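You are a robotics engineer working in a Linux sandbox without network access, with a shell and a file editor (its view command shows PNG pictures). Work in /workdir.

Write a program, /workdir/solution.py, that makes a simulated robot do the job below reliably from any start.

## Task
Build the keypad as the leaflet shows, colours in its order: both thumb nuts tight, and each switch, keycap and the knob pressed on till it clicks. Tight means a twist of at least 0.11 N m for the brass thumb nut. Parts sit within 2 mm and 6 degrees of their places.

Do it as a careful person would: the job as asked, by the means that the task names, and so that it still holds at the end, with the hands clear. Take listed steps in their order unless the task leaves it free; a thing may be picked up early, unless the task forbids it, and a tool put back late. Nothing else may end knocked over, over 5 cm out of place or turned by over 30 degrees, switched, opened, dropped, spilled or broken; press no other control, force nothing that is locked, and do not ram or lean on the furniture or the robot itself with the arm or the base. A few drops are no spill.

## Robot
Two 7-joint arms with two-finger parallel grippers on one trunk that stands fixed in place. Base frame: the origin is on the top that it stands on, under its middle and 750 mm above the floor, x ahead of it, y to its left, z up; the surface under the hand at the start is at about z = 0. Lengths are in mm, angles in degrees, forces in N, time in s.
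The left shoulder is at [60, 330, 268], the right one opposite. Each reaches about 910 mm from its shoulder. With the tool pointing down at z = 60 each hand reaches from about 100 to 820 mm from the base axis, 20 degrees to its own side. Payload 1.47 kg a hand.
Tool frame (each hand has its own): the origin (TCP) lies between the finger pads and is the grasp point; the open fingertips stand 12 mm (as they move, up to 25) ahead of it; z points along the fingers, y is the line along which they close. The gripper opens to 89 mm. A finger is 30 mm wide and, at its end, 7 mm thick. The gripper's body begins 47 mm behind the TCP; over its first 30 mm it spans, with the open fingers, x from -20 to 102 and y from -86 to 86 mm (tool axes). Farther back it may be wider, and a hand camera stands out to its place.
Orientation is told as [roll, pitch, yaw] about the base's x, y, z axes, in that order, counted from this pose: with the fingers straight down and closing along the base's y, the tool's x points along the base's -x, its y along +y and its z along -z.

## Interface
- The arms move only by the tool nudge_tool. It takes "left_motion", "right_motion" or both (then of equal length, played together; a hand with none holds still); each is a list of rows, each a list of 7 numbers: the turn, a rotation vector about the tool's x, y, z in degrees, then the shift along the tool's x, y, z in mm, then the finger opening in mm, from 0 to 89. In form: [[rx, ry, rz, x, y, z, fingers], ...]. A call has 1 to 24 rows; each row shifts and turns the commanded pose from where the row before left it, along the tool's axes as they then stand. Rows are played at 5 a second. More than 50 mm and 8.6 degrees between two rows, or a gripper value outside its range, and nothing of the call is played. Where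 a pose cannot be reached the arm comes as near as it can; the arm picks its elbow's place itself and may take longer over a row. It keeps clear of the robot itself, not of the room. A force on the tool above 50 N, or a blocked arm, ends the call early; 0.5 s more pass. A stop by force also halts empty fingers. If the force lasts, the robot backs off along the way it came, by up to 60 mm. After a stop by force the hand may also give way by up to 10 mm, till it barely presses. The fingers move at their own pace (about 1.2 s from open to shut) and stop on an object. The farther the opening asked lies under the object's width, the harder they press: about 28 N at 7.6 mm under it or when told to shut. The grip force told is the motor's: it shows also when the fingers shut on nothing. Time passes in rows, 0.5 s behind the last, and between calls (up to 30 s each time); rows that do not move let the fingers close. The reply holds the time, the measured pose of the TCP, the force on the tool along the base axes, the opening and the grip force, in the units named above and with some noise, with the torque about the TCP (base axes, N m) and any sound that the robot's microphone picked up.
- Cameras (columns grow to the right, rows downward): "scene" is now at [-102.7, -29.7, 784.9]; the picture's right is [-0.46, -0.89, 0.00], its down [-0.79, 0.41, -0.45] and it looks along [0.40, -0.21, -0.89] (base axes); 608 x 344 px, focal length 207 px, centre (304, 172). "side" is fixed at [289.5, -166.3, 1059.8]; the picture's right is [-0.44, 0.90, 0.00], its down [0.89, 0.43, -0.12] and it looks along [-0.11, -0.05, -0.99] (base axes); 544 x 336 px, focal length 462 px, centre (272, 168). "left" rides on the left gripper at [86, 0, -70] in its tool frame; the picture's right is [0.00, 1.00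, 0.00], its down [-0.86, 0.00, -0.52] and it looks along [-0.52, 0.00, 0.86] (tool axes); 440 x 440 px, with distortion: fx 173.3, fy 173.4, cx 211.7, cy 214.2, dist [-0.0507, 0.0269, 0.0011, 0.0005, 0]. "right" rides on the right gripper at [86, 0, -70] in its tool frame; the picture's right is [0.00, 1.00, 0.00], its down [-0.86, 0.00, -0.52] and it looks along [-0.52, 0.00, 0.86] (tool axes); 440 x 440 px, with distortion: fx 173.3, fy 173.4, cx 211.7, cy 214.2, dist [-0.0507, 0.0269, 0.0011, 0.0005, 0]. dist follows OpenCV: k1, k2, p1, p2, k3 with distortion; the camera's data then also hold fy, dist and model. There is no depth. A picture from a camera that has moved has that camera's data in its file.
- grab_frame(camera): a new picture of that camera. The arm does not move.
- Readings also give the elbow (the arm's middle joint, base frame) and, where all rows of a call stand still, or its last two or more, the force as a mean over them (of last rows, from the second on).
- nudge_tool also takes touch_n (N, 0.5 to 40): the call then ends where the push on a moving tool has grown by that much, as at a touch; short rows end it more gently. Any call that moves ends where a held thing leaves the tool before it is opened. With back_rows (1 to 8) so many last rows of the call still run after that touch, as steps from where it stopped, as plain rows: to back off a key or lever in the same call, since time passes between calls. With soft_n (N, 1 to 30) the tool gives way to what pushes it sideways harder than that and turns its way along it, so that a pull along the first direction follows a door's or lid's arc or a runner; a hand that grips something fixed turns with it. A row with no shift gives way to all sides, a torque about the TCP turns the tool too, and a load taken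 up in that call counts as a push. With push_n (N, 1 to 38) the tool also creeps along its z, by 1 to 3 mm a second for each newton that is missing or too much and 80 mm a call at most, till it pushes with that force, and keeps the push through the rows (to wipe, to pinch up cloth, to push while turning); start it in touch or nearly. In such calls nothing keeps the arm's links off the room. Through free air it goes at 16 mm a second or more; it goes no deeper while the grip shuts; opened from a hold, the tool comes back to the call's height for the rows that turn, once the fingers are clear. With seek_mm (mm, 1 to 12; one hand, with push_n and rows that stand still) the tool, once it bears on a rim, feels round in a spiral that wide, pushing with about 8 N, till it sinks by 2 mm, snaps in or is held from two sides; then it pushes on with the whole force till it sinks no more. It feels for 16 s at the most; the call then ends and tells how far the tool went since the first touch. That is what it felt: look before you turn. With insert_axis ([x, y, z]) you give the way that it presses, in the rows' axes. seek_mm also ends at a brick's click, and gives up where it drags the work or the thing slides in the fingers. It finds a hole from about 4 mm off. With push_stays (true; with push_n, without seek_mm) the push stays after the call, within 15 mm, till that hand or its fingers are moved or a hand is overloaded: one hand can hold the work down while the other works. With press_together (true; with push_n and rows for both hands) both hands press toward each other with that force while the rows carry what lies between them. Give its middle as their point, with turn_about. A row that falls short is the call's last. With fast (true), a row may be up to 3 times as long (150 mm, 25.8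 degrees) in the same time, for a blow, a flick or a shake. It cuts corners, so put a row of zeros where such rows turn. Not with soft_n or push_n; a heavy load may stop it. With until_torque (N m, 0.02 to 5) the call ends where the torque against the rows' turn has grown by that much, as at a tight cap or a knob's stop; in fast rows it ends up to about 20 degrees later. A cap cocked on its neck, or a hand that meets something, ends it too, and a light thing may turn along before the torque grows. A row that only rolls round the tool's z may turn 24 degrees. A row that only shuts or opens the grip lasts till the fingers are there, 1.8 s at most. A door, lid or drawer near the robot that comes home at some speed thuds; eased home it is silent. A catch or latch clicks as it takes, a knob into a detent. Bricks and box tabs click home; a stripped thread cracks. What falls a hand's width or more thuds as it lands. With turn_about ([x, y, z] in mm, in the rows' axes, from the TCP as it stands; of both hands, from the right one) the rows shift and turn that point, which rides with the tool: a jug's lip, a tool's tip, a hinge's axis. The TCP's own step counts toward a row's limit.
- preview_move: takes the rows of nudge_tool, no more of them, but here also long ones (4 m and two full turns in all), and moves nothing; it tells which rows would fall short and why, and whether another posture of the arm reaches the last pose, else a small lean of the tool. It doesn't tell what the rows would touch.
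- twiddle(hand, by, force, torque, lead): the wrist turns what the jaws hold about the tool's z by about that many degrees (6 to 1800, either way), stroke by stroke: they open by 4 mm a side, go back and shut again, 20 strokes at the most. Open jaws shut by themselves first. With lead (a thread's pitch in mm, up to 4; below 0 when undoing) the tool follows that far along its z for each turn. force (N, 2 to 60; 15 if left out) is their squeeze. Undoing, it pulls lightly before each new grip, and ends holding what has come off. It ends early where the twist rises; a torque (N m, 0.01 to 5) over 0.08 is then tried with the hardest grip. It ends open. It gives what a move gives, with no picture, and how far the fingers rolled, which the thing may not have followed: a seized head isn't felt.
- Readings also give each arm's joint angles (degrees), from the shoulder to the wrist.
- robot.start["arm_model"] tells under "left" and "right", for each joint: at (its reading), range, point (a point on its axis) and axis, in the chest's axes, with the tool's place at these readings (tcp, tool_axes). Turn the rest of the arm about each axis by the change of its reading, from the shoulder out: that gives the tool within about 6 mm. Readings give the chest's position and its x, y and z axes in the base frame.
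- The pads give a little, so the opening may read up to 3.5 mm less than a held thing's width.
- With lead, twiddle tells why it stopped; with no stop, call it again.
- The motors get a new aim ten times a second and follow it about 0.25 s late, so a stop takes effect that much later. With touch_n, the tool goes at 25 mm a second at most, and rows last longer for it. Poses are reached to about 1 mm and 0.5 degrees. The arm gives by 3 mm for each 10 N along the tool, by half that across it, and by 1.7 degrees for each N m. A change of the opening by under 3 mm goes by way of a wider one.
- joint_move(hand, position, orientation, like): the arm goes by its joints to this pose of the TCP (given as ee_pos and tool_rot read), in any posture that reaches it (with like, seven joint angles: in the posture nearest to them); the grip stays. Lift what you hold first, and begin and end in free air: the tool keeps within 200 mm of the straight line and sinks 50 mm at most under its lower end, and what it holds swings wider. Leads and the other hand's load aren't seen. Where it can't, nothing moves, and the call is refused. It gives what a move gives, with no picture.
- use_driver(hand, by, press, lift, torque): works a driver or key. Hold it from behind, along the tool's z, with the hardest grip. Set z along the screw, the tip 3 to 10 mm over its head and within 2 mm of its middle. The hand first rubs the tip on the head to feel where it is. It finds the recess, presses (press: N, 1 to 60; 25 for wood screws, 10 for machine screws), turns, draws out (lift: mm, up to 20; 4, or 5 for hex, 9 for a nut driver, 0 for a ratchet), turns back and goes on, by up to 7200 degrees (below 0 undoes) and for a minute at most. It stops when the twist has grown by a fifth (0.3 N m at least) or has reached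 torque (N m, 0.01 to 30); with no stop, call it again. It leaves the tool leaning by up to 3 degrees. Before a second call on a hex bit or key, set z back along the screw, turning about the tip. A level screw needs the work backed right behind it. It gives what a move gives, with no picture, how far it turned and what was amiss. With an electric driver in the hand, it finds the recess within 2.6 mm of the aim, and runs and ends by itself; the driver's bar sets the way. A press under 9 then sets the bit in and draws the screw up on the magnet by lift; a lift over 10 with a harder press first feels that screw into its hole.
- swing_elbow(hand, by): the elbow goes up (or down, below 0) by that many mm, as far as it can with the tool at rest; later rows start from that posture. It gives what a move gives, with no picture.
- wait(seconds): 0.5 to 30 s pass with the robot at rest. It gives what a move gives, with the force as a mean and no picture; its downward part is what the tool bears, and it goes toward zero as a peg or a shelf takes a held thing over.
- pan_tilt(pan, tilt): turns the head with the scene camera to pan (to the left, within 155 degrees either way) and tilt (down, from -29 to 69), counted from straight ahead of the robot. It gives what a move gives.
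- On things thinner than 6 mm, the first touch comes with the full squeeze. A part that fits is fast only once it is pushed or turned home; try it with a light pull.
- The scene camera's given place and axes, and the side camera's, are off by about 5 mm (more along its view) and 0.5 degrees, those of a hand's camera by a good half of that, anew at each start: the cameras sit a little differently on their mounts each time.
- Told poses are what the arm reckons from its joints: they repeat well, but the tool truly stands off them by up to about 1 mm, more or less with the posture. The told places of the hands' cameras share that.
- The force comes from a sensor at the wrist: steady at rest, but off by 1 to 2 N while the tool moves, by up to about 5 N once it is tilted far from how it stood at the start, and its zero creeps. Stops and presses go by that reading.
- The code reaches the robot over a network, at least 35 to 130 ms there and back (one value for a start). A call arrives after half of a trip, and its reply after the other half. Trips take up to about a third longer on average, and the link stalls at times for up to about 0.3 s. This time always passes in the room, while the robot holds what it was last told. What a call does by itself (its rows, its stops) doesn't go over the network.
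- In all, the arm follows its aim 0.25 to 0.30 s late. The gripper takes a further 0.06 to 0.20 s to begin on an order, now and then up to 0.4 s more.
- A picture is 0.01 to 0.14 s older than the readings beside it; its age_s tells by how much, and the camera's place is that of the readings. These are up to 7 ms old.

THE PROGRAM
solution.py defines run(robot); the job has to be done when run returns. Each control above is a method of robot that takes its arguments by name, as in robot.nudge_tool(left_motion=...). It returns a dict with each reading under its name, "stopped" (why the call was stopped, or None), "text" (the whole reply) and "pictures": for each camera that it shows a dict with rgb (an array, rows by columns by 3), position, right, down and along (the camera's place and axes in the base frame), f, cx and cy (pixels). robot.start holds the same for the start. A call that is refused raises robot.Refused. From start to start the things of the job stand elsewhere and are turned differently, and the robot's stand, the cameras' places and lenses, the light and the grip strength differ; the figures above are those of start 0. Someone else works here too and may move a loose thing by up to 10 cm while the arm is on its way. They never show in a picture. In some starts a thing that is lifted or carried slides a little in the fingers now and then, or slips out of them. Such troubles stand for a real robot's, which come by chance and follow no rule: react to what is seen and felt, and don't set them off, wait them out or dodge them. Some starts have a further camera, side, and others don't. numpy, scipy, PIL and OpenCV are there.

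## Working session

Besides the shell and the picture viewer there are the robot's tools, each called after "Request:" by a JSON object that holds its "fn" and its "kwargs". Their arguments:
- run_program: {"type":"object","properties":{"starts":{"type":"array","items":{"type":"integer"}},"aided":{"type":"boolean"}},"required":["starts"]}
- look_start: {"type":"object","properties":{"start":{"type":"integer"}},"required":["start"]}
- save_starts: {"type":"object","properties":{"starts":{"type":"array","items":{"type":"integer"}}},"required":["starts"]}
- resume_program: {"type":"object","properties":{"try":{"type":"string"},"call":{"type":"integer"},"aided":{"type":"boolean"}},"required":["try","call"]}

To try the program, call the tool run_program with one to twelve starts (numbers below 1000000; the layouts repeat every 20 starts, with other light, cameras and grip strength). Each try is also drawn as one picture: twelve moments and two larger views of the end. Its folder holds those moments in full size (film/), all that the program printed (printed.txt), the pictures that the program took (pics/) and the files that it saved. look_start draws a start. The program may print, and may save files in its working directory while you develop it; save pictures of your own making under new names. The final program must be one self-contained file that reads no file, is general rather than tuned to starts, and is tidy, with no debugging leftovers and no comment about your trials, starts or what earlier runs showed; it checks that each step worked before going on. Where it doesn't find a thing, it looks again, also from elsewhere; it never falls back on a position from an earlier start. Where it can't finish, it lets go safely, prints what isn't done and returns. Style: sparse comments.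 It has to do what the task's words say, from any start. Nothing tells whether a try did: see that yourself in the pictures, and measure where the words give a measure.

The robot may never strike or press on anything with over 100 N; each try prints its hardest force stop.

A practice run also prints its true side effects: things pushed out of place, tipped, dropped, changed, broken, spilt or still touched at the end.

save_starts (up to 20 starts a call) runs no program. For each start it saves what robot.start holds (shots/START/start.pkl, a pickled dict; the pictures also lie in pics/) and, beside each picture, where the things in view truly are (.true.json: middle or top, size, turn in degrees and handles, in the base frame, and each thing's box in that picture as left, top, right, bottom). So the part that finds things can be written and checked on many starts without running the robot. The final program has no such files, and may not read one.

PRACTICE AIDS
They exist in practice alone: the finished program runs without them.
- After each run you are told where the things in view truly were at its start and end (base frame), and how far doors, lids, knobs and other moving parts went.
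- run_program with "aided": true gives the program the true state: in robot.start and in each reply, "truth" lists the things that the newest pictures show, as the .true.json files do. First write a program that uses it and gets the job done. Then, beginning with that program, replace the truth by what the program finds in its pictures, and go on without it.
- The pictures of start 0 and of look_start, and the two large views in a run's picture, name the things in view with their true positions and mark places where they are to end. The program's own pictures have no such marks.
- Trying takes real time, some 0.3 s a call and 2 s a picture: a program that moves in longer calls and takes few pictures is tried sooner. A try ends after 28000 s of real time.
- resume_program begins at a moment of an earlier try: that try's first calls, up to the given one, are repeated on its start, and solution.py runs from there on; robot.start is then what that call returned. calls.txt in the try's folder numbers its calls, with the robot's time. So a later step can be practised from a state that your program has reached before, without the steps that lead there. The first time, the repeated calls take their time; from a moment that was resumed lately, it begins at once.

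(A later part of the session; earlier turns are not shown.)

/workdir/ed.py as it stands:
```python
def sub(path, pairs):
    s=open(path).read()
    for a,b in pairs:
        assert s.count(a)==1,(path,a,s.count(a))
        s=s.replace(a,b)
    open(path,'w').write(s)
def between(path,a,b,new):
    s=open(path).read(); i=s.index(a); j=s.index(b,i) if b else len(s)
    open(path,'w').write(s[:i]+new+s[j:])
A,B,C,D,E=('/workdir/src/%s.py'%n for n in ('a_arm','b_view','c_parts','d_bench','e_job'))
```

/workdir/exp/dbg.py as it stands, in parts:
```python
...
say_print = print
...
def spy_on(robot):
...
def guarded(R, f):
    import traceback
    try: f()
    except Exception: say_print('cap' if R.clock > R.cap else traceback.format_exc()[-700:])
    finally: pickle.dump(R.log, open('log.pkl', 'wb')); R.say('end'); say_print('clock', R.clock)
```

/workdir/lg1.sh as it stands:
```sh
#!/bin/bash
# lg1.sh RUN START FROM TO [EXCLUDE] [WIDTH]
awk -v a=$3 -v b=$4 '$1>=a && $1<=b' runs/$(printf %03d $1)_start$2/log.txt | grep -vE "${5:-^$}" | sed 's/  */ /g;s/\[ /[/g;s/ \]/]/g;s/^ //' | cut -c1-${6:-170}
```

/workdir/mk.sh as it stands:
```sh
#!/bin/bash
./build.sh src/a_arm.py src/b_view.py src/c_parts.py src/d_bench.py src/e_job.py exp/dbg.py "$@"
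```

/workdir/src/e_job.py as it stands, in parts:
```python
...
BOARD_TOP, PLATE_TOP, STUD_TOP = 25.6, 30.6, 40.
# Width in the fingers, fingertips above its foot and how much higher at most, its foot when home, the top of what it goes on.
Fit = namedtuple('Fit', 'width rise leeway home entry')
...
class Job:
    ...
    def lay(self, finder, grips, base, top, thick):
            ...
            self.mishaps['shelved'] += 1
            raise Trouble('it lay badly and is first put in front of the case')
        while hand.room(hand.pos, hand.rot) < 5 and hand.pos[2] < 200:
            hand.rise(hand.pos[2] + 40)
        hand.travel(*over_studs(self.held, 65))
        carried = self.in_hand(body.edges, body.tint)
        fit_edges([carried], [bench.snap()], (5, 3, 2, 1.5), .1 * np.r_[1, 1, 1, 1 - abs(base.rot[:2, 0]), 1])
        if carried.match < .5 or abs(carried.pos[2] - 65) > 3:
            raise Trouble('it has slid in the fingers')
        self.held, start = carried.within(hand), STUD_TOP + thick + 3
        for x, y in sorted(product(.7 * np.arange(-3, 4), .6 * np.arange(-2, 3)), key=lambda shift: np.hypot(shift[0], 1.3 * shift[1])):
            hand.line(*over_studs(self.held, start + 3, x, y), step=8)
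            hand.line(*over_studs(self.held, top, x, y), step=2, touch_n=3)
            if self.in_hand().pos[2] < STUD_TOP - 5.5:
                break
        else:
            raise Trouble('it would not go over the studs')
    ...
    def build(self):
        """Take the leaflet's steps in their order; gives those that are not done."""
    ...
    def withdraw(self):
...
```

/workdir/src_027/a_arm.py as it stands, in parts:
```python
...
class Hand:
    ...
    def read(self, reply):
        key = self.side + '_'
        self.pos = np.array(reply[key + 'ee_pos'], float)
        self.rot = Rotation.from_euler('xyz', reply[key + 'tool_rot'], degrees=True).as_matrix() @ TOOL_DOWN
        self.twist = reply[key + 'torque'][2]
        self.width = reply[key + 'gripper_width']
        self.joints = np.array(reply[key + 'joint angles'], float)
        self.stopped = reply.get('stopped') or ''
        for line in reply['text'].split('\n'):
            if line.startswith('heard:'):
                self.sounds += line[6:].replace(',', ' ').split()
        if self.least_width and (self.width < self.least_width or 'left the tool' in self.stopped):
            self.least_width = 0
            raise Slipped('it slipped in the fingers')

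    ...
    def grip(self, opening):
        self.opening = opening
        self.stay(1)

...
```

```bash
cd /workdir && cat > exp/r7.py <<'E'

def run(robot):
    R, job = spy_on(robot); R.cap = 1800
    def go():
        undone = job.build()
        say_print('undone', undone[:1], len(undone))
        job.withdraw()
    guarded(R, go)
E
time python3 fake.py 1 3 14 18 2>&1 | cut -c1-250 | tail -12; ./mk.sh exp/r7.py; rm -rf src_028; cp -r src src_028
```

```text
1 422 [] ['fold'] []
3 437 [] ['fold', 'shift blue switch', 'fold'] []
14 434 [] ['fold', 'shift brass nut'] []
18 432 [] ['fold', 'shift green keycap'] []
real	0m46.776s
user	1m27.730s
sys	0m0.099s
```

Request:
{"fn": "run_program", "kwargs": {"starts": [61,63,64,67,68,72,73,74,75,77,78,79], "aided": true}}

```text
start 61: the program ran to its end; ended at 1330 s after 901 calls; force stops 0; side effects: none; picture: runs/028_start61/film.png
truly, at the start (base frame, mm): circuit board middle [198.0, -146.0, 26.0], turned -90.0 degrees; switch plate middle [199.0, -410.0, 19.0], turned -90.0 degrees; brass thumb nut middle [245.0, -40.0, 12.0], turned -72.0 degrees; brass thumb nut middle [201.0, -565.0, 12.0], turned -90.0 degrees; green key switch middle [279.0, -526.0, 14.0], turned 91.0 degrees; green keycap middle [259.0, -80.0, 12.0], turned -94.0 degrees; red key switch middle [195.0, 35.0, 14.0], turned -45.0 degrees; red keycap middle [259.0, -440.0, 12.0], turned -83.0 degrees; yellow key switch middle [304.0, -472.0, 14.0], turned 100.0 degrees; yellow keycap middle [288.0, 42.0, 12.0], turned -32.0 degrees; blue key switch middle [304.0, -124.0, 14.0], turned -24.0 degrees; blue keycap middle [272.0, -486.0, 12.0], turned -5.0 degrees; white key switch middle [314.0, 5.0, 14.0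], turned 45.0 degrees; white keycap middle [309.0, -540.0, 12.0], turned -96.0 degrees; purple key switch middle [235.0, -549.0, 14.0], turned 20.0 degrees; purple keycap middle [304.0, -67.0, 12.0], turned -144.0 degrees
truly, at the end (base frame, mm): circuit board middle [291.0, -284.0, 34.0], turned -90.0 degrees; switch plate middle [292.0, -284.0, 28.0], turned -90.0 degrees; brass thumb nut middle [292.0, -192.0, 36.0], turned 141.0 degrees; brass thumb nut middle [291.0, -378.0, 36.0], turned -28.0 degrees; green key switch middle [292.0, -218.0, 34.0], turned 179.0 degrees; green keycap middle [292.0, -218.0, 43.0], turned -90.0 degrees; red key switch middle [292.0, -237.0, 34.0], turned -90.0 degrees; red keycap middle [292.0, -237.0, 43.0], turned 0.0 degrees; yellow key switch middle [292.0, -256.0, 34.0], turned 0.0 degrees; yellow keycap middle [292.0, -256.0, 43.0], turned 0.0 degrees; blue key switch middle [292.0, -275.0, 34.0], turned 0.0 degrees; blue keycap middle [292.0, -275.0, 43.0], turned 90.0 degrees; white key switch middle [292.0, -294.0, 34.0], turned 90.0 degrees; white keycap middle [292.0, -294.0, 43.0], turned 0.0 degrees; purple keycap middle [291.0, -313.0, 43.0], turned -90.0 degrees; volume knob middle [291.0, -343.0, 40.0], turned 102.0 degrees
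undone [] 0
clock 1330.2

start 63: the program ran to its end; ended at 1808 s after 1182 calls; force stops 0; side effects: none; picture: runs/028_start63/film.png
truly, at the start (base frame, mm): circuit board middle [199.0, -60.0, 26.0], turned -90.0 degrees; switch plate middle [199.0, -310.0, 19.0], turned -90.0 degrees; brass thumb nut middle [216.0, 77.0, 12.0], turned 147.0 degrees; brass thumb nut middle [221.0, -457.0, 12.0], turned 17.0 degrees; green key switch middle [180.0, -454.0, 14.0], turned -18.0 degrees; green keycap middle [265.0, 37.0, 12.0], turned 89.0 degrees; red key switch middle [298.0, 112.0, 14.0], turned -116.0 degrees; red keycap middle [259.0, -340.0, 12.0], turned -83.0 degrees; yellow key switch middle [259.0, -390.0, 14.0], turned -81.0 degrees; yellow keycap middle [176.0, 87.0, 12.0], turned -148.0 degrees; blue key switch middle [280.0, 163.0, 7.0], turned -84.0 degrees; blue keycap middle [309.0, -340.0, 12.0], turned -87.0 degrees; white key switch middle [327.0, 12.0, 14.0], turned -174.0 degrees; white keycap middle [309.0, -440.0, 12.0], turned -96.0 degrees; purple key switch middle [275.0, -447.0, 14.0], turned 105.0 degrees; purple keycap middle [176.0, 138.0, 12.0], turned -48.0 degrees
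truly, at the end (base frame, mm): circuit board middle [294.0, -186.0, 34.0], turned -90.0 degrees; switch plate middle [294.0, -185.0, 28.0], turned -90.0 degrees; brass thumb nut middle [294.0, -92.0, 36.0], turned 14.0 degrees; brass thumb nut middle [293.0, -278.0, 36.0], turned 93.0 degrees; green key switch middle [300.0, 20.0, 14.0], turned 90.0 degrees; green keycap middle [300.0, 20.0, 24.0], turned -90.0 degrees; red key switch middle [294.0, -138.0, 34.0], turned -90.0 degrees; red keycap middle [259.0, -340.0, 12.0], turned -83.0 degrees; yellow key switch middle [294.0, -157.0, 34.0], turned -1.0 degrees; yellow keycap middle [176.0, 87.0, 12.0], turned -148.0 degrees; blue key switch middle [294.0, -176.0, 34.0], turned 179.0 degrees; blue keycap middle [309.0, -340.0, 12.0], turned -87.0 degrees; white key switch middle [294.0, -196.0, 34.0], turned 180.0 degrees; white keycap middle [309.0, -440.0, 12.0], turned -96.0 degrees; purple key switch middle [294.0, -215.0, 34.0], turned 180.0 degrees; purple keycap middle [176.0, 138.0, 12.0], turned -48.0 degrees
cap
clock 1808.2

start 64: the program ran to its end; ended at 1170 s after 771 calls; force stops 0; side effects: none; picture: runs/028_start64/film.png
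truly, at the start (base frame, mm): circuit board middle [191.0, -36.0, 22.0], turned 86.0 degrees; switch plate middle [199.0, -410.0, 19.0], turned -90.0 degrees; brass thumb nut middle [157.0, -1.0, 6.0], turned 6.0 degrees; brass thumb nut middle [201.0, -565.0, 12.0], turned -90.0 degrees; green key switch middle [309.0, -490.0, 14.0], turned -86.0 degrees; green keycap middle [307.0, 30.0, 12.0], turned 42.0 degrees; red key switch middle [271.0, -2.0, 14.0], turned 81.0 degrees; red keycap middle [259.0, -440.0, 12.0], turned -83.0 degrees; yellow key switch middle [259.0, -490.0, 14.0], turned -81.0 degrees; yellow keycap middle [287.0, -65.0, 12.0], turned 51.0 degrees; blue key switch middle [266.0, 65.0, 7.0], turned -8.0 degrees; blue keycap middle [298.0, -445.0, 12.0], turned 118.0 degrees; white key switch middle [322.0, -18.0, 14.0], turned -154.0 degrees; white keycap middle [319.0, -560.0, 12.0], turned -142.0 degrees; purple key switch middle [259.0, -540.0, 14.0], turned -100.0 degrees; purple keycap middle [257.0, -127.0, 12.0], turned 137.0 degrees
truly, at the end (base frame, mm): circuit board middle [293.0, -286.0, 34.0], turned -91.0 degrees; switch plate middle [293.0, -285.0, 28.0], turned -91.0 degrees; brass thumb nut middle [294.0, -192.0, 36.0], turned -6.0 degrees; brass thumb nut middle [292.0, -378.0, 36.0], turned -33.0 degrees; green key switch middle [294.0, -219.0, 34.0], turned 0.0 degrees; green keycap middle [294.0, -219.0, 43.0], turned 89.0 degrees; red key switch middle [293.0, -238.0, 34.0], turned 180.0 degrees; red keycap middle [293.0, -238.0, 43.0], turned -1.0 degrees; yellow key switch middle [293.0, -257.0, 34.0], turned -1.0 degrees; yellow keycap middle [293.0, -257.0, 43.0], turned 89.0 degrees; blue key switch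 middle [293.0, -276.0, 34.0], turned 89.0 degrees; blue keycap middle [293.0, -276.0, 43.0], turned 179.0 degrees; white key switch middle [293.0, -295.0, 34.0], turned -91.0 degrees; white keycap middle [293.0, -295.0, 43.0], turned -91.0 degrees; purple keycap middle [292.0, -314.0, 43.0], turned -91.0 degrees; volume knob middle [292.0, -345.0, 40.0], turned -48.0 degrees
undone [] 0
clock 1169.5

start 67: the program ran to its end; ended at 1241 s after 766 calls; force stops 0; side effects: none; picture: runs/028_start67/film.png
truly, at the start (base frame, mm): circuit board middle [199.0, -160.0, 26.0], turned -90.0 degrees; switch plate middle [199.0, -410.0, 19.0], turned -90.0 degrees; brass thumb nut middle [313.0, 51.0, 8.0], turned 164.0 degrees; brass thumb nut middle [201.0, -565.0, 12.0], turned -90.0 degrees; green key switch middle [309.0, -522.0, 14.0], turned 131.0 degrees; green keycap middle [194.0, 27.0, 12.0], turned -42.0 degrees; red key switch middle [249.0, 23.0, 14.0], turned 3.0 degrees; red keycap middle [259.0, -440.0, 12.0], turned -83.0 degrees; yellow key switch middle [259.0, -490.0, 14.0], turned -81.0 degrees; yellow keycap middle [309.0, -80.0, 12.0], turned -99.0 degrees; blue key switch middle [304.0, -36.0, 14.0], turned 127.0 degrees; blue keycap middle [309.0, -440.0, 12.0], turned -87.0 degrees; white key switch middle [309.0, -130.0, 14.0], turned -84.0 degrees; white keycap middle [306.0, -555.0, 12.0], turned 2.0 degrees; purple key switch middle [293.0, -480.0, 14.0], turned 27.0 degrees; purple keycap middle [183.0, -18.0, 12.0], turned -142.0 degrees
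truly, at the end (base frame, mm): circuit board middle [292.0, -285.0, 34.0], turned -90.0 degrees; switch plate middle [292.0, -285.0, 28.0], turned -90.0 degrees; brass thumb nut middle [292.0, -192.0, 36.0], turned 33.0 degrees; brass thumb nut middle [292.0, -378.0, 36.0], turned 147.0 degrees; green key switch middle [291.0, -219.0, 34.0], turned -90.0 degrees; green keycap middle [291.0, -219.0, 43.0], turned -90.0 degrees; red key switch middle [292.0, -238.0, 34.0], turned 0.0 degrees; red keycap middle [292.0, -238.0, 43.0], turned 0.0 degrees; yellow key switch middle [292.0, -257.0, 34.0], turned 0.0 degrees; yellow keycap middle [292.0, -257.0, 43.0], turned 0.0 degrees; blue key switch middle [292.0, -277.0, 34.0], turned 0.0 degrees; blue keycap middle [292.0, -277.0, 43.0], turned 0.0 degrees; white key switch middle [292.0, -296.0, 34.0], turned 0.0 degrees; white keycap middle [292.0, -296.0, 43.0], turned 91.0 degrees; purple key switch middle [292.0, -315.0, 34.0], turned 90.0 degrees; purple keycap middle [292.0, -315.0, 43.0], turned 90.0 degrees
undone [] 0
clock 1241.2

start 68: the program ran to its end; ended at 1319 s after 963 calls; force stops 0; side effects: none; picture: runs/028_start68/film.png
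truly, at the start (base frame, mm): circuit board middle [194.0, -224.0, 26.0], turned 71.0 degrees; switch plate middle [199.0, -510.0, 19.0], turned -90.0 degrees; brass thumb nut middle [157.0, -219.0, 6.0], turned -86.0 degrees; brass thumb nut middle [201.0, -665.0, 12.0], turned -90.0 degrees; green key switch middle [231.0, -374.0, 14.0], turned -162.0 degrees; green keycap middle [309.0, -73.0, 12.0], turned 86.0 degrees; red key switch middle [313.0, -120.0, 14.0], turned 35.0 degrees; red keycap middle [253.0, -527.0, 12.0], turned 126.0 degrees; yellow key switch middle [276.0, -582.0, 14.0], turned -176.0 degrees; yellow keycap middle [309.0, -180.0, 12.0], turned -99.0 degrees; blue key switch middle [301.0, -218.0, 14.0], turned -124.0 degrees; blue keycap middle [309.0, -540.0, 12.0], turned -87.0 degrees; white key switch middle [266.0, -84.0, 14.0], turned 138.0 degrees; white keycap middle [309.0, -640.0, 12.0], turned -96.0 degrees; purple key switch middle [259.0, -640.0, 14.0], turned -100.0 degrees; purple keycap middle [175.0, -118.0, 12.0], turned -70.0 degrees
truly, at the end (base frame, mm): circuit board middle [293.0, -386.0, 34.0], turned -90.0 degrees; switch plate middle [293.0, -386.0, 28.0], turned -90.0 degrees; brass thumb nut middle [293.0, -292.0, 36.0], turned 65.0 degrees; brass thumb nut middle [292.0, -478.0, 36.0], turned -6.0 degrees; green key switch middle [293.0, -320.0, 34.0], turned -90.0 degrees; green keycap middle [293.0, -320.0, 43.0], turned 90.0 degrees; red key switch middle [293.0, -339.0, 34.0], turned 180.0 degrees; red keycap middle [191.0, -244.0, 12.0], turned 121.0 degrees; yellow key switch middle [293.0, -358.0, 34.0], turned 90.0 degrees; yellow keycap middle [311.0, -181.0, 12.0], turned -102.0 degrees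; blue key switch middle [293.0, -377.0, 34.0], turned -91.0 degrees; blue keycap middle [309.0, -540.0, 12.0], turned -87.0 degrees; white key switch middle [293.0, -396.0, 34.0], turned 180.0 degrees; white keycap middle [309.0, -640.0, 12.0], turned -96.0 degrees; purple key switch middle [293.0, -415.0, 34.0], turned 90.0 degrees; purple keycap middle [175.0, -118.0, 12.0], turned -69.0 degrees
^^^^^^^
  File "solution.py", line 1563, in fetch
    plan = self.plan_part(part, x, detours)
  File "solution.py", line 1550, in plan_part
    return self.plan(part, grips, lambda grip, held: [self.pose_over(held, x, 35, part.shape)] * grip.direct)
           ~~~~~~~~~^^^^^^^^^^^^^^^^^^^^^^^^^^^^^^^^^^^^^^^^^^^^^^^^^^^^^^^^^^^^^^^^^^^^^^^^^^^^^^^^^^^^^^^^^
  File "solution.py", line 1809, in g
    try: r = f(*a, **k)
             ~^^^^^^^^^
  File "solution.py", line 1376, in plan
    options += [(cost, poses, grip.opening, (grip, held))] * (bumps < 3)
               ~~~~~~~~~~~~~~~~~~~~~~~~~~~~~~~~~~~~~~~~~~~~^~~~~~~~~~~~~
TypeError: can't multiply sequence by non-int of type 'numpy.bool'

clock 1319.2

start 72: the program ran to its end; ended at 1006 s after 635 calls; force stops 0; side effects: none; picture: runs/028_start72/film.png
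truly, at the start (base frame, mm): circuit board middle [199.0, -160.0, 26.0], turned -90.0 degrees; switch plate middle [199.0, -410.0, 19.0], turned -90.0 degrees; brass thumb nut middle [257.0, 13.0, 12.0], turned 27.0 degrees; brass thumb nut middle [201.0, -565.0, 12.0], turned -90.0 degrees; green key switch middle [309.0, -490.0, 14.0], turned -86.0 degrees; green keycap middle [182.0, 35.0, 12.0], turned 149.0 degrees; red key switch middle [319.0, -70.0, 14.0], turned -55.0 degrees; red keycap middle [259.0, -440.0, 12.0], turned -83.0 degrees; yellow key switch middle [256.0, -510.0, 14.0], turned -2.0 degrees; yellow keycap middle [271.0, -73.0, 12.0], turned -97.0 degrees; blue key switch middle [242.0, -145.0, 14.0], turned 96.0 degrees; blue keycap middle [309.0, -440.0, 12.0], turned -87.0 degrees; white key switch middle [312.0, 15.0, 14.0], turned -62.0 degrees; white keycap middle [309.0, -540.0, 12.0], turned -96.0 degrees; purple key switch middle [259.0, -540.0, 14.0], turned -100.0 degrees; purple keycap middle [270.0, -26.0, 12.0], turned 3.0 degrees
truly, at the end (base frame, mm): circuit board middle [292.0, -286.0, 34.0], turned -89.0 degrees; switch plate middle [292.0, -286.0, 28.0], turned -89.0 degrees; brass thumb nut middle [291.0, -193.0, 36.0], turned -112.0 degrees; brass thumb nut middle [293.0, -379.0, 36.0], turned -34.0 degrees; green key switch middle [291.0, -220.0, 34.0], turned 1.0 degrees; green keycap middle [362.0, -143.0, 9.0], turned 113.0 degrees; red key switch middle [291.0, -239.0, 34.0], turned 1.0 degrees; red keycap middle [259.0, -441.0, 12.0], turned -83.0 degrees; yellow key switch middle [292.0, -258.0, 34.0], turned -179.0 degrees; yellow keycap middle [271.0, -74.0, 12.0], turned -97.0 degrees; blue key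 switch middle [292.0, -277.0, 34.0], turned 1.0 degrees; blue keycap middle [309.0, -441.0, 12.0], turned -87.0 degrees; white key switch middle [292.0, -296.0, 34.0], turned 1.0 degrees; white keycap middle [309.0, -541.0, 12.0], turned -96.0 degrees; purple key switch middle [293.0, -315.0, 34.0], turned 1.0 degrees; purple keycap middle [270.0, -27.0, 12.0], turned 3.0 degrees
undone ['the green keycap'] 7
clock 1006.5

start 73: the program ran to its end; ended at 842 s after 634 calls; force stops 0; side effects: none; picture: runs/028_start73/film.png
truly, at the start (base frame, mm): circuit board middle [199.0, -60.0, 26.0], turned -90.0 degrees; switch plate middle [199.0, -310.0, 19.0], turned -90.0 degrees; brass thumb nut middle [308.0, 52.0, 12.0], turned -59.0 degrees; brass thumb nut middle [196.0, -440.0, 12.0], turned 71.0 degrees; green key switch middle [309.0, -390.0, 14.0], turned -86.0 degrees; green keycap middle [167.0, 95.0, 12.0], turned -43.0 degrees; red key switch middle [168.0, 133.0, 14.0], turned -55.0 degrees; red keycap middle [255.0, -353.0, 12.0], turned -3.0 degrees; yellow key switch middle [259.0, -390.0, 14.0], turned -81.0 degrees; yellow keycap middle [289.0, 8.0, 12.0], turned -42.0 degrees; blue key switch middle [259.0, -30.0, 14.0], turned -93.0 degrees; blue keycap middle [309.0, -340.0, 12.0], turned -87.0 degrees; white key switch middle [212.0, 76.0, 14.0], turned -141.0 degrees; white keycap middle [309.0, -440.0, 12.0], turned -96.0 degrees; purple key switch middle [259.0, -440.0, 14.0], turned -100.0 degrees; purple keycap middle [256.0, 135.0, 12.0], turned -95.0 degrees
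truly, at the end (base frame, mm): circuit board middle [293.0, -186.0, 34.0], turned -90.0 degrees; switch plate middle [293.0, -186.0, 28.0], turned -90.0 degrees; brass thumb nut middle [293.0, -279.0, 36.0], turned -25.0 degrees; brass thumb nut middle [292.0, -93.0, 36.0], turned 134.0 degrees; green key switch middle [293.0, -120.0, 34.0], turned 0.0 degrees; green keycap middle [293.0, -120.0, 43.0], turned -180.0 degrees; red key switch middle [293.0, -139.0, 34.0], turned -180.0 degrees; red keycap middle [293.0, -139.0, 43.0], turned 91.0 degrees; yellow key switch middle [293.0, -158.0, 34.0], turned 0.0 degrees; yellow keycap middle [293.0, -158.0, 43.0], turned 0.0 degrees; blue key switch middle [293.0, -177.0, 34.0], turned 1.0 degrees; blue keycap middle [293.0, -177.0, 43.0], turned 0.0 degrees; white key switch middle [293.0, -196.0, 34.0], turned -90.0 degrees; white keycap middle [293.0, -196.0, 43.0], turned 0.0 degrees; purple key switch middle [293.0, -215.0, 34.0], turned 0.0 degrees; purple keycap middle [293.0, -215.0, 43.0], turned 0.0 degrees
undone [] 0
clock 842.1

start 74: the program ran to its end; ended at 1801 s after 1228 calls; force stops 0; side effects: none; picture: runs/028_start74/film.png
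truly, at the start (base frame, mm): circuit board middle [199.0, -160.0, 26.0], turned -90.0 degrees; switch plate middle [199.0, -410.0, 19.0], turned -90.0 degrees; brass thumb nut middle [156.0, -4.0, 8.0], turned -89.0 degrees; brass thumb nut middle [185.0, -549.0, 12.0], turned 175.0 degrees; green key switch middle [311.0, -512.0, 14.0], turned 99.0 degrees; green keycap middle [216.0, -18.0, 12.0], turned 5.0 degrees; red key switch middle [309.0, -30.0, 14.0], turned -97.0 degrees; red keycap middle [259.0, -440.0, 12.0], turned -83.0 degrees; yellow key switch middle [259.0, -518.0, 14.0], turned 116.0 degrees; yellow keycap middle [305.0, 22.0, 12.0], turned 108.0 degrees; blue key switch middle [251.0, -44.0, 14.0], turned 39.0 degrees; blue keycap middle [294.0, -452.0, 12.0], turned -54.0 degrees; white key switch middle [270.0, -3.0, 14.0], turned -166.0 degrees; white keycap middle [324.0, -567.0, 12.0], turned 84.0 degrees; purple key switch middle [223.0, -536.0, 14.0], turned -2.0 degrees; purple keycap middle [204.0, 40.0, 12.0], turned 109.0 degrees
truly, at the end (base frame, mm): circuit board middle [293.0, -285.0, 34.0], turned -90.0 degrees; switch plate middle [293.0, -285.0, 28.0], turned -90.0 degrees; brass thumb nut middle [293.0, -378.0, 36.0], turned -110.0 degrees; brass thumb nut middle [293.0, -192.0, 36.0], turned -128.0 degrees; green key switch middle [293.0, -219.0, 34.0], turned -180.0 degrees; red key switch middle [293.0, -238.0, 34.0], turned 1.0 degrees; red keycap middle [293.0, -238.0, 43.0], turned 1.0 degrees; yellow key switch middle [293.0, -257.0, 34.0], turned -180.0 degrees; yellow keycap middle [293.0, -257.0, 43.0], turned -180.0 degrees; blue key switch middle [293.0, -276.0, 33.0], turned -90.0 degrees; blue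 keycap middle [293.0, -276.0, 43.0], turned 0.0 degrees; white key switch middle [293.0, -295.0, 34.0], turned -90.0 degrees; white keycap middle [325.0, -567.0, 12.0], turned 84.0 degrees; purple key switch middle [293.0, -314.0, 34.0], turned -90.0 degrees; purple keycap middle [205.0, 40.0, 12.0], turned 109.0 degrees; volume knob middle [285.0, -588.0, 14.0], turned -90.0 degrees
cap
clock 1800.7

start 75: the program ran to its end; ended at 1408 s after 952 calls; force stops 0; side effects: none; picture: runs/028_start75/film.png
truly, at the start (base frame, mm): circuit board middle [317.0, 122.0, 23.0], turned -175.0 degrees; switch plate middle [199.0, -310.0, 19.0], turned -90.0 degrees; brass thumb nut middle [247.0, 86.0, 12.0], turned -90.0 degrees; brass thumb nut middle [207.0, -440.0, 12.0], turned -60.0 degrees; green key switch middle [309.0, -390.0, 14.0], turned -86.0 degrees; green keycap middle [159.0, -20.0, 9.0], turned 3.0 degrees; red key switch middle [145.0, 143.0, 7.0], turned 60.0 degrees; red keycap middle [259.0, -340.0, 12.0], turned -83.0 degrees; yellow key switch middle [259.0, -390.0, 14.0], turned -81.0 degrees; yellow keycap middle [263.0, 155.0, 9.0], turned -11.0 degrees; blue key switch middle [307.0, 37.0, 14.0], turned -109.0 degrees; blue keycap middle [324.0, -354.0, 12.0], turned -173.0 degrees; white key switch middle [187.0, -176.0, 14.0], turned 89.0 degrees; white keycap middle [309.0, -440.0, 12.0], turned -96.0 degrees; purple key switch middle [259.0, -440.0, 14.0], turned -100.0 degrees; purple keycap middle [254.0, -18.0, 12.0], turned 44.0 degrees
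truly, at the end (base frame, mm): circuit board middle [291.0, -185.0, 34.0], turned -90.0 degrees; switch plate middle [292.0, -185.0, 28.0], turned -90.0 degrees; brass thumb nut middle [292.0, -92.0, 36.0], turned 144.0 degrees; brass thumb nut middle [292.0, -278.0, 36.0], turned 3.0 degrees; green key switch middle [292.0, -119.0, 34.0], turned 0.0 degrees; green keycap middle [292.0, -119.0, 43.0], turned -90.0 degrees; red key switch middle [292.0, -138.0, 34.0], turned -90.0 degrees; red keycap middle [292.0, -138.0, 43.0], turned 90.0 degrees; yellow key switch middle [292.0, -157.0, 34.0], turned 1.0 degrees; yellow keycap middle [292.0, -157.0, 43.0], turned -90.0 degrees; blue key switch middle [292.0, -176.0, 34.0], turned -180.0 degrees; blue keycap middle [292.0, -176.0, 43.0], turned 0.0 degrees; white key switch middle [292.0, -195.0, 34.0], turned 0.0 degrees; white keycap middle [292.0, -195.0, 43.0], turned 0.0 degrees; purple key switch middle [292.0, -214.0, 34.0], turned -90.0 degrees; purple keycap middle [292.0, -214.0, 43.0], turned -90.0 degrees
undone [] 0
clock 1407.5

start 77: the program ran to its end; ended at 1800 s after 1208 calls; force stops 0; side effects: none; picture: runs/028_start77/film.png
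truly, at the start (base frame, mm): circuit board middle [157.0, -82.0, 15.0], turned -90.0 degrees; switch plate middle [199.0, -460.0, 19.0], turned -90.0 degrees; brass thumb nut middle [300.0, -56.0, 12.0], turned 133.0 degrees; brass thumb nut middle [258.0, -570.0, 12.0], turned 177.0 degrees; green key switch middle [303.0, -590.0, 14.0], turned 135.0 degrees; green keycap middle [266.0, -192.0, 12.0], turned -83.0 degrees; red key switch middle [175.0, -273.0, 14.0], turned 14.0 degrees; red keycap middle [235.0, -318.0, 12.0], turned 155.0 degrees; yellow key switch middle [198.0, -589.0, 14.0], turned -120.0 degrees; yellow keycap middle [255.0, -110.0, 12.0], turned -32.0 degrees; blue key switch middle [224.0, -216.0, 14.0], turned -113.0 degrees; blue keycap middle [319.0, -506.0, 12.0], turned -63.0 degrees; white key switch middle [217.0, -7.0, 14.0], turned 53.0 degrees; white keycap middle [268.0, -482.0, 12.0], turned 10.0 degrees; purple key switch middle [254.0, -602.0, 14.0], turned 57.0 degrees; purple keycap middle [220.0, -137.0, 12.0], turned -174.0 degrees
truly, at the end (base frame, mm): circuit board middle [291.0, -335.0, 34.0], turned -90.0 degrees; switch plate middle [291.0, -335.0, 28.0], turned -90.0 degrees; brass thumb nut middle [291.0, -428.0, 36.0], turned 12.0 degrees; brass thumb nut middle [291.0, -242.0, 36.0], turned -179.0 degrees; green key switch middle [280.0, -60.0, 14.0], turned 30.0 degrees; green keycap middle [280.0, -60.0, 24.0], turned 30.0 degrees; red key switch middle [291.0, -289.0, 34.0], turned -180.0 degrees; red keycap middle [235.0, -318.0, 12.0], turned 155.0 degrees; yellow key switch middle [291.0, -308.0, 34.0], turned 0.0 degrees; yellow keycap middle [255.0, -110.0, 12.0], turned -32.0 degrees; blue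 key switch middle [291.0, -327.0, 34.0], turned 0.0 degrees; blue keycap middle [319.0, -506.0, 12.0], turned -63.0 degrees; white key switch middle [291.0, -346.0, 34.0], turned 90.0 degrees; white keycap middle [268.0, -482.0, 12.0], turned 10.0 degrees; purple key switch middle [291.0, -365.0, 34.0], turned -180.0 degrees; purple keycap middle [220.0, -137.0, 12.0], turned -174.0 degrees
cap
clock 1800.4

start 78: the program ran to its end; ended at 113 s after 68 calls; force stops 0; side effects: none; picture: runs/028_start78/film.png
truly, at the start (base frame, mm): circuit board middle [182.0, -103.0, 24.0], turned 3.0 degrees; switch plate middle [199.0, -410.0, 19.0], turned -90.0 degrees; brass thumb nut middle [175.0, -28.0, 12.0], turned 11.0 degrees; brass thumb nut middle [196.0, -551.0, 12.0], turned -5.0 degrees; green key switch middle [317.0, -474.0, 14.0], turned -138.0 degrees; green keycap middle [160.0, 18.0, 10.0], turned -77.0 degrees; red key switch middle [245.0, 4.0, 14.0], turned -63.0 degrees; red keycap middle [259.0, -440.0, 12.0], turned -83.0 degrees; yellow key switch middle [259.0, -490.0, 14.0], turned -81.0 degrees; yellow keycap middle [253.0, -51.0, 12.0], turned 102.0 degrees; blue key switch middle [219.0, -31.0, 14.0], turned 126.0 degrees; blue keycap middle [309.0, -440.0, 12.0], turned -87.0 degrees; white key switch middle [324.0, -133.0, 14.0], turned 73.0 degrees; white keycap middle [309.0, -540.0, 12.0], turned -96.0 degrees; purple key switch middle [252.0, -529.0, 14.0], turned 96.0 degrees; purple keycap middle [320.0, -1.0, 12.0], turned -134.0 degrees
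truly, at the end (base frame, mm): circuit board middle [185.0, -92.0, 22.0], turned -16.0 degrees; switch plate middle [199.0, -410.0, 19.0], turned -90.0 degrees; brass thumb nut middle [175.0, -28.0, 12.0], turned 12.0 degrees; brass thumb nut middle [196.0, -551.0, 12.0], turned -5.0 degrees; green key switch middle [317.0, -474.0, 14.0], turned -138.0 degrees; green keycap middle [160.0, 18.0, 10.0], turned -77.0 degrees; red key switch middle [245.0, 4.0, 14.0], turned -63.0 degrees; red keycap middle [259.0, -440.0, 12.0], turned -83.0 degrees; yellow key switch middle [259.0, -490.0, 14.0], turned -81.0 degrees; yellow keycap middle [312.0, -66.0, 12.0], turned 100.0 degrees; blue key switch middle [219.0, -31.0, 14.0], turned 126.0 degrees; blue keycap middle [309.0, -440.0, 12.0], turned -87.0 degrees; white key switch middle [324.0, -133.0, 14.0], turned 73.0 degrees; white keycap middle [309.0, -540.0, 12.0], turned -96.0 degrees; purple key switch middle [252.0, -529.0, 14.0], turned 96.0 degrees; purple keycap middle [320.0, -1.0, 12.0], turned -134.0 degrees
  ~~~~~~~~^^^^^^^^^^^^^^^^^^^^^^^^^^^^^^^^^^^^^^^^^^^^^^^^^^^^^^^^^^^^^^^^^^
  File "solution.py", line 1482, in lay
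    plan = (_, held), flipped = self.plan_long(body, grips(body), over_studs)
                                ~~~~~~~~~~~~~~^^^^^^^^^^^^^^^^^^^^^^^^^^^^^^^
  File "solution.py", line 1466, in plan_long
    plan = self.plan(body, grips, poses)
  File "solution.py", line 1809, in g
    try: r = f(*a, **k)
             ~^^^^^^^^^
  File "solution.py", line 1376, in plan
    options += [(cost, poses, grip.opening, (grip, held))] * (bumps < 3)
               ~~~~~~~~~~~~~~~~~~~~~~~~~~~~~~~~~~~~~~~~~~~~^~~~~~~~~~~~~
TypeError: can't multiply sequence by non-int of type 'numpy.bool'

clock 112.8

start 79: the program ran to its end; ended at 1025 s after 661 calls; force stops 0; side effects: none; picture: runs/028_start79/film.png
truly, at the start (base frame, mm): circuit board middle [176.0, -73.0, 16.0], turned 5.0 degrees; switch plate middle [199.0, -410.0, 19.0], turned -90.0 degrees; brass thumb nut middle [319.0, 39.0, 12.0], turned -116.0 degrees; brass thumb nut middle [176.0, -556.0, 12.0], turned 19.0 degrees; green key switch middle [309.0, -490.0, 14.0], turned -86.0 degrees; green keycap middle [243.0, 42.0, 12.0], turned -20.0 degrees; red key switch middle [316.0, -70.0, 14.0], turned -31.0 degrees; red keycap middle [242.0, -421.0, 12.0], turned 6.0 degrees; yellow key switch middle [273.0, -481.0, 14.0], turned 118.0 degrees; yellow keycap middle [191.0, 29.0, 12.0], turned 45.0 degrees; blue key switch middle [216.0, -158.0, 14.0], turned -141.0 degrees; blue keycap middle [309.0, -440.0, 12.0], turned -87.0 degrees; white key switch middle [325.0, -115.0, 14.0], turned -105.0 degrees; white keycap middle [309.0, -540.0, 12.0], turned -96.0 degrees; purple key switch middle [227.0, -563.0, 14.0], turned -108.0 degrees; purple keycap middle [261.0, 0.0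, 12.0], turned -40.0 degrees
truly, at the end (base frame, mm): circuit board middle [292.0, -285.0, 34.0], turned -90.0 degrees; switch plate middle [292.0, -285.0, 28.0], turned -90.0 degrees; brass thumb nut middle [292.0, -192.0, 36.0], turned -53.0 degrees; brass thumb nut middle [291.0, -378.0, 36.0], turned 94.0 degrees; green key switch middle [292.0, -219.0, 34.0], turned 180.0 degrees; green keycap middle [292.0, -219.0, 43.0], turned -90.0 degrees; red key switch middle [292.0, -238.0, 34.0], turned 0.0 degrees; red keycap middle [292.0, -238.0, 43.0], turned 90.0 degrees; yellow key switch middle [292.0, -257.0, 34.0], turned 180.0 degrees; yellow keycap middle [292.0, -257.0, 43.0], turned -90.0 degrees; blue key switch middle [292.0, -276.0, 34.0], turned -90.0 degrees; blue keycap middle [292.0, -276.0, 43.0], turned 0.0 degrees; white key switch middle [292.0, -295.0, 34.0], turned -90.0 degrees; white keycap middle [292.0, -295.0, 43.0], turned 0.0 degrees; purple keycap middle [292.0, -314.0, 43.0], turned 180.0 degrees; volume knob middle [292.0, -344.0, 40.0], turned -162.0 degrees
undone [] 0
clock 1025.3
```

```bash
cd /workdir; python3 - <<'E'
from ed import *
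sub(E,[("""                options += [(cost, poses, grip.opening, (grip, held))] * (bumps < 3)
""","""                if bumps < 3:
                    options.append((cost, poses, grip.opening, (grip, held)))
""")])
E
for d in $(ls -d runs/028_* | sort -V); do echo -n "${d##*start}: "; grep -E "^ *[0-9]+ #[0-9]+ (TROUBLE|STUCK)|pop" $d/log.txt | sed -E 's/^ *([0-9]+) #[0-9]+ +/\1 /; s/TROUBLE (the )?//; s/\* nudge.*heard/h/; s/it slipped in the fingers/slip/; s/it has slid in the fingers/slid/; s/the fingers //;s/keycap/cap/;s/switch/sw/' | tr '\n' ';' | cut -c1-900; echo; done
```

```text
61: 
63: 787 white sw: slip;961 h: snap, pop;1027 green cap: it did not click;1051 green cap: it has moved;1168 green cap: slid;1441 green cap: slid;

64: 1057 h: pop;

67: 245 first thumb nut: it has moved;

68: 586 red sw: slip;768 purple sw: slip;989 red cap: slip;1082 red cap: the camera cannot get there;1295 red cap: did not get down to it;

72: 608 green cap: slip;640 green cap: the arm cannot get there;672 green cap: the arm cannot get there;708 green cap: the arm cannot get there;744 green cap: the arm cannot get there;781 green cap: the arm cannot get there;817 green cap: the arm cannot get there;854 green cap: the arm cannot get there;890 green cap: the arm cannot get there;927 green cap: the arm cannot get there;964 green cap: the arm cannot get there;1000 green cap: the arm cannot get there;1000 Giving up: it went wrong too often;

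73: 
74: 82 circuit board: slid;935 blue cap: slip;1176 h: snap, pop;1242 blue cap: it did not click;1397 blue cap: it did not click;1524 blue cap: slid;1714 blue cap: it did not click;

75: 62 circuit board: slip;633 red sw: no free way for the arm;748 red sw: slip;1095 red cap: slid;1287 white cap: slid;

77: 439 green sw: slip;608 red sw: no free way for the arm;673 red sw: slip;921 h: snap, pop;988 green cap: it did not click;1335 green cap: it has moved;1400 green cap: row 1 steps farther than a row can; nothing moved;

78: 86 circuit board: did not get it;

79: 
```

```bash
cd /workdir && ./lg1.sh 28 63 905 1060 'glide|inspect|REFUSED|search' 150; echo; ./lg1.sh 28 77 870 995 'glide|inspect|REFUSED|search' 150
```

```text
909 #567 plan 0.12 [-6. -0. 24.95] open 26.0 direct True flip False yaw 14.8
912 #570 confirm True purple switch [275.2 -446.88 13.6] tilt 0 m 0.79 e 0.17 err [0.2 0.12 -0.4] -0.0 0
917 #574 took 13.2
922 #579 slide -1.0 0.1
922 #579 keypad [294.18 -185.24 30.6] -90.26 0.97 False
923 #580 hold err [0.18 0.63 -0.71] 0
926 #581 * nudge_tool {'push_n': 6, 'soft_n': 1} [293.9, -220.6, 58.5] [-0.2, 0.5, 5.6] heard: snap
926 #581 push 6 12 [293.9 -220.6 58.5] [-0.2 0.5 5.6] 25.62
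928 #582 push 1 3 [294.1 -220.7 58.5] [2.1 -0.9 0.3] 25.63
928 #582 release [294.1 -220.7 58.5] [2.1 -0.9 0.3] [293.9 -214.35 33.23] 0.58
931 #585 == the green keycap
937 #589 plan 0.14 [-6. -0. 23.1] open 29.0 direct True flip False yaw -179.77
940 #592 confirm True green keycap [264.82 37.63 12.] tilt 0 m 0.75 e 0.23 err [-0.18 0.63 0.] 1.2 0
946 #596 took 17.5
950 #601 slide -1.0 0.15
950 #601 keypad [294.21 -184.68 30.6] -90.3 0.89 False
952 #602 hold err [0.12 0.32 -0.19] 0
953 #603 release [294.8 -124.9 67.1] [1. -1.4 2.1] [294.78 -119.08 44.41] 0.14
959 #608 push 4 5 [295.6 -123.9 75.1] [1. -1. 4.5] None
961 #609 * nudge_tool {'push_n': 12, 'soft_n': 1} [296.3, -124.6, 73.3] [1.4, -1.2, 10.3] heard: snap, pop
961 #609 push 12 6 [296.3 -124.6 73.3] [1.4 -1.2 10.3] None
962 #610 push 1 4 [295.4 -126.9 73.9] [1.8 -0.2 0.9] None
972 #616 push 6 12 [294.9 -123.8 66.2] [-0.3 -1.2 6.9] 37.55
973 #617 push 1 3 [294.7 -124.4 66.4] [1.8 -0.3 1.5] 37.78
973 #617 release [294.7 -124.4 66.4] [1.8 -0.3 1.5] [294.38 -118.34 43.78] 1.14
979 #622 push 4 5 [295.2 -124.2 73.6] [0.6 -2.5 4.8] None
980 #623 push 12 6 [296. -124.8 73.3] [-0.7 -0.7 12.9] None
982 #624 push 1 4 [295.5 -126.8 73.7] [1.7 -1.8 2.] None
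991 #630 push 6 12 [295. -123.9 66.3] [0.2 -0.7 4.6] 37.6
992 #631 push 1 3 [294.3 -124.7 66.5] [1.9 0.1 0.2] 37.84
992 #631 release [294.3 -124.7 66.5] [1.9 0.1 0.2] [294.15 -118.76 43.84] 0.57
998 #636 push 4 5 [295.8 -124.6 73.7] [1.5 -0.6 2.] None
1000 #637 push 12 6 [296.7 -125.1 73.2] [1.6 -1.1 10.6] None
1002 #638 push 1 4 [295.8 -126.6 74.2] [1.8 -1.1 0.7] None
1011 #644 push 6 12 [295.3 -124.6 65.8] [0. -1.3 7.] 37.1
1012 #645 push 1 3 [294.8 -125.5 66.] [2.1 1.2 1.8] 37.35
1012 #645 release [294.8 -125.5 66.] [2.1 1.2 1.8] [294.59 -119.52 43.35] 0.78
1018 #650 push 4 5 [295.7 -124.9 73.6] [0.9 -1. 4.2] None
1020 #651 push 12 6 [296.8 -124.5 73.3] [0.6 -2.6 13.3] None
1021 #652 push 1 4 [296. -126.5 73.6] [2.2 0.3 2.4] None
1027 #657 TROUBLE the green keycap: it did not click
1027 #657 recover 17.5 [294.6 -125.1 70.6]
1028 #659 set down
1035 #662 * nudge_tool {'touch_n': 3} [222.8, -65.0, 46.7] [1.5, -0.8, 0.9] stopped in row 3 : touch
1035 #662 release [222.8 -65. 46.7] [1.5 -0.8 0.9] [219.93 -59.98 24.] 0.1
1046 #669 plan 0.16 [-6. -0. 23.1] open 29.0 direct True flip False yaw -150.01
1051 #672 confirm False green keycap [219.46 -59.8 12.] tilt 0 m 0.45 e 0.2 err [-0.54 0.2 -12.] -0.1 0
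1051 #672 TROUBLE the green keycap: it has moved

871 #542 confirm True purple switch [253.97 -602.35 13.6] tilt 0 m 0.73 e 0.18 err [-0.03 -0.35 -0.4] -0.1 0
877 #546 took 13.1
881 #550 slide -0.5 0.11
881 #550 keypad [290.76 -334.97 30.6] -89.92 0.96 False
882 #551 hold err [-0.4 -0.43 -0.3] 1
885 #552 * nudge_tool {'push_n': 6, 'soft_n': 1} [290.7, -370.4, 58.4] [1.5, -1.2, 3.0] heard: snap
885 #552 push 6 12 [290.7 -370.4 58.4] [1.5 -1.2 3.] 25.59
887 #553 push 1 3 [290.7 -370.4 58.4] [1.6 0.7 1.1] 25.6
887 #553 release [290.7 -370.4 58.4] [1.6 0.7 1.1] [290.74 -364.4 33.2] 0.1
890 #556 == the green keycap
895 #560 plan 0.17 [6. -0. 23.1] open 29.0 direct True flip False yaw -173.21
900 #563 confirm True green keycap [265.79 -192.22 12.] tilt 0 m 0.78 e 0.26 err [-0.21 -0.22 0.] 0.3 0
905 #567 took 17.6
910 #571 slide 0.0 0.17
910 #571 keypad [290.65 -335.62 30.6] -89.91 0.98 False
911 #572 hold err [0.17 -0.19 0.31] 0
913 #573 release [291. -275.8 67.9] [-0.6 -0.2 1.5] [291. -270.03 44.92] 0.2
919 #578 push 4 5 [290.1 -275.1 74.8] [-0.9 -0.6 2.8] None
921 #579 * nudge_tool {'push_n': 12, 'soft_n': 1} [289.9, -275.5, 73.2] [-1.3, -0.8, 10.6] heard: snap, pop
921 #579 push 12 6 [289.9 -275.5 73.2] [-1.3 -0.8 10.6] None
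922 #580 push 1 4 [287.9 -275.7 73.9] [0.4 0.2 2.3] None
931 #586 push 6 12 [290.3 -275.5 64.9] [-1.3 -0.5 6.7] 35.95
932 #587 push 1 3 [289.6 -275.8 65.3] [2.8 0.3 -0.3] 36.34
932 #587 release [289.6 -275.8 65.3] [2.8 0.3 -0.3] [289.78 -269.95 42.34] 0.57
939 #592 push 4 5 [291. -275.7 73.6] [-0.1 0. 2.3] None
941 #593 push 12 6 [291.2 -276.1 73.1] [-0.3 0.2 10.4] None
942 #594 push 1 4 [288.8 -276.6 73.7] [0.1 -0.2 1.9] None
951 #600 push 6 12 [290.4 -274.7 66.1] [-1.7 -1. 7.] 37.11
953 #601 push 1 3 [289.5 -275.2 66.1] [1.9 -0.1 1.3] 37.12
953 #601 release [289.5 -275.2 66.1] [1.9 -0.1 1.3] [289.7 -269.43 43.12] 0.63
959 #606 push 4 5 [291.2 -275.3 73.5] [-0.2 -0.2 2.6] None
960 #607 push 12 6 [291.5 -275.7 73.1] [-2.4 -1.8 13.] None
962 #608 push 1 4 [288.7 -276.4 73.7] [0.6 -0.6 2.3] None
971 #614 push 6 12 [291. -275.6 65.2] [-0.8 -2.2 5.9] 36.18
972 #615 push 1 3 [289.9 -276.3 65.4] [1.8 -0.5 1.6] 36.39
972 #615 release [289.9 -276.3 65.4] [1.8 -0.5 1.6] [290.17 -270.65 42.39] 0.71
978 #620 push 4 5 [291.5 -274.9 73.4] [-1.2 -0.6 4.3] None
980 #621 push 12 6 [291.3 -275.3 73.] [-1.9 0.3 12.3] None
982 #622 push 1 4 [288.7 -275.6 73.9] [0.6 -0.1 2.2] None
988 #627 TROUBLE the green keycap: it did not click
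988 #627 recover 17.6 [290.3 -275.6 71.]
989 #629 set down
```

```bash
cd /workdir && ./lg1.sh 28 74 1130 1260 'glide|inspect|REFUSED|search' 150; echo; ./lg1.sh 28 64 1025 1090 'glide|inspect|REFUSED|search' 150
```

```text
1134 #745 confirm True blue keycap [300.07 -43.36 14.09] tilt 103 m 0.64 e 0.38 err [0.07 0.64 -0.91] -6.2 103
1139 #749 took 18.0
1139 #749 set down
1147 #752 * nudge_tool {'touch_n': 3} [300.4, -20.8, 31.8] [0.2, 0.1, -0.1] stopped in row 5 : touch
1147 #752 release [300.4 -20.8 31.8] [0.2 0.1 -0.1] [300.42 0.13 20.05] 21.75
1154 #757 plan 0.17 [6. -0. 23.1] open 29.0 direct True flip False yaw 0.51
1157 #760 confirm True blue keycap [300.12 -6.01 12.] tilt 0 m 0.78 e 0.29 err [-0.88 -0.01 0.] 0.5 0
1162 #764 took 17.6
1165 #768 slide -0.5 0.13
1165 #768 keypad [292.28 -285.15 30.6] -89.67 0.99 False
1167 #769 hold err [0.18 0.11 0.21] 1
1168 #770 release [292.6 -282.3 68.] [0.2 -0.7 -0.1] [292.49 -276.12 44.7] 0.1
1175 #775 push 4 5 [292.3 -282.3 74.8] [0.6 0. 2.] None
1176 #776 * nudge_tool {'push_n': 12, 'soft_n': 1} [293.3, -282.3, 73.3] [-1.5, -1.8, 13.0] heard: snap, pop
1176 #776 push 12 6 [293.3 -282.3 73.3] [-1.5 -1.8 13.] None
1178 #777 push 1 4 [291.5 -282.6 73.8] [1.7 0.1 1.7] None
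1187 #783 push 6 12 [292.6 -282.6 65.8] [0.9 0.4 3.2] 36.5
1188 #784 push 1 3 [292.2 -282.9 65.9] [1.6 1.1 1.7] 36.6
1188 #784 release [292.2 -282.9 65.9] [1.6 1.1 1.7] [292.22 -276.72 42.6] 0.2
1194 #789 push 4 5 [293.6 -283.4 73.4] [-1. -0.3 5.1] None
1196 #790 push 12 6 [293.6 -283.5 73.1] [0. 0.1 11.9] None
1197 #791 push 1 4 [291.9 -283.9 73.8] [1.9 0.5 1.6] None
1207 #797 push 6 12 [292.7 -282.1 66.5] [-1.6 -1.3 9.2] 37.2
1208 #798 push 1 3 [292.2 -283. 66.8] [1.8 1.9 1.3] 37.51
1208 #798 release [292.2 -283. 66.8] [1.8 1.9 1.3] [292.15 -276.78 43.51] 0.14
1214 #803 push 4 5 [293. -282.4 73.4] [-0.7 1. 4.2] None
1216 #804 push 12 6 [293.4 -282.3 73.] [-1.1 -1.7 12.7] None
1217 #805 push 1 4 [291.3 -283.1 73.8] [1.8 0.4 2.1] None
1226 #811 push 6 12 [293. -282.4 66.1] [-0.2 -0.6 6.] 36.88
1227 #812 push 1 3 [292.2 -282.8 66.4] [1.9 1. 1.3] 37.18
1227 #812 release [292.2 -282.8 66.4] [1.9 1. 1.3] [292.13 -276.33 43.18] 0.71
1233 #817 push 4 5 [293.7 -282.5 73.5] [0. -0.8 4.2] None
1235 #818 push 12 6 [294.4 -282.2 73.2] [-0.5 -1.2 10.6] None
1236 #819 push 1 4 [292.8 -282.6 73.8] [1.9 -1. 2.] None
1242 #824 TROUBLE the blue keycap: it did not click
1242 #824 recover 17.6 [292.1 -283. 71.6]
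1244 #826 set down
1252 #829 * nudge_tool {'touch_n': 3} [303.4, -145.5, 46.7] [0.3, -0.1, 0.6] stopped in row 3 : touch
1252 #829 release [303.4 -145.5 46.7] [0.3 -0.1 0.6] [300.32 -140.14 23.4] 0.0

1028 #660 push 4 5 [293.2 -263.4 74.6] [-0.2 -0.5 6.] None
1029 #661 * nudge_tool {'push_n': 12, 'soft_n': 1} [293.6, -263.2, 73.4] [0.6, -0.9, 11.2] heard: snap
1029 #661 push 12 6 [293.6 -263.2 73.4] [0.6 -0.9 11.2] None
1031 #662 push 1 4 [293.2 -263.9 73.7] [0.7 0.2 1.3] None
1032 #664 == the blue keycap
1038 #668 plan 0.17 [-6. 0. 23.1] open 29.0 direct True flip True yaw 28.86
1042 #671 confirm True blue keycap [298.36 -444.54 12.] tilt 0 m 0.84 e 0.33 err [0.36 0.46 0.] 0.9 0
1048 #675 took 17.6
1054 #680 slide 0.5 0.17
1054 #680 keypad [292.52 -285.33 30.6] -90.88 0.97 True
1056 #681 hold err [1.09 -0.45 -0.43] 0
1057 #682 * nudge_tool {'soft_n': 2} [292.7, -283.0, 68.1] [0.4, 1.5, 1.3] heard: pop
1057 #682 release [292.7 -283. 68.1] [0.4 1.5 1.3] [292.83 -276.4 44.73] 0.32
1064 #687 * nudge_tool {'push_n': 4, 'soft_n': 1} [293.3, -282.9, 74.6] [-1.0, -0.1, 4.7] heard: snap
1064 #687 push 4 5 [293.3 -282.9 74.6] [-1. -0.1 4.7] None
1065 #688 * nudge_tool {'push_n': 12, 'soft_n': 1} [293.6, -282.8, 73.6] [-0.7, -0.7, 11.3] heard: snap
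1065 #688 push 12 6 [293.6 -282.8 73.6] [-0.7 -0.7 11.3] None
1067 #689 push 1 4 [292.6 -283.3 73.8] [0.6 0. 0.7] None
1068 #691 == the white keycap
1074 #695 plan 0.17 [-6. 0. 23.1] open 29.0 direct True flip True yaw 38.4
1078 #698 confirm True white keycap [318.99 -559.82 12.] tilt 0 m 0.81 e 0.58 err [-0.01 0.18 0.] 0.5 0
1084 #702 took 17.6
1089 #707 slide -0.5 0.17
1089 #707 keypad [292.36 -285.3 30.6] -90.77 0.92 True
1090 #708 hold err [-0.65 -0.55 0.11] 0
```

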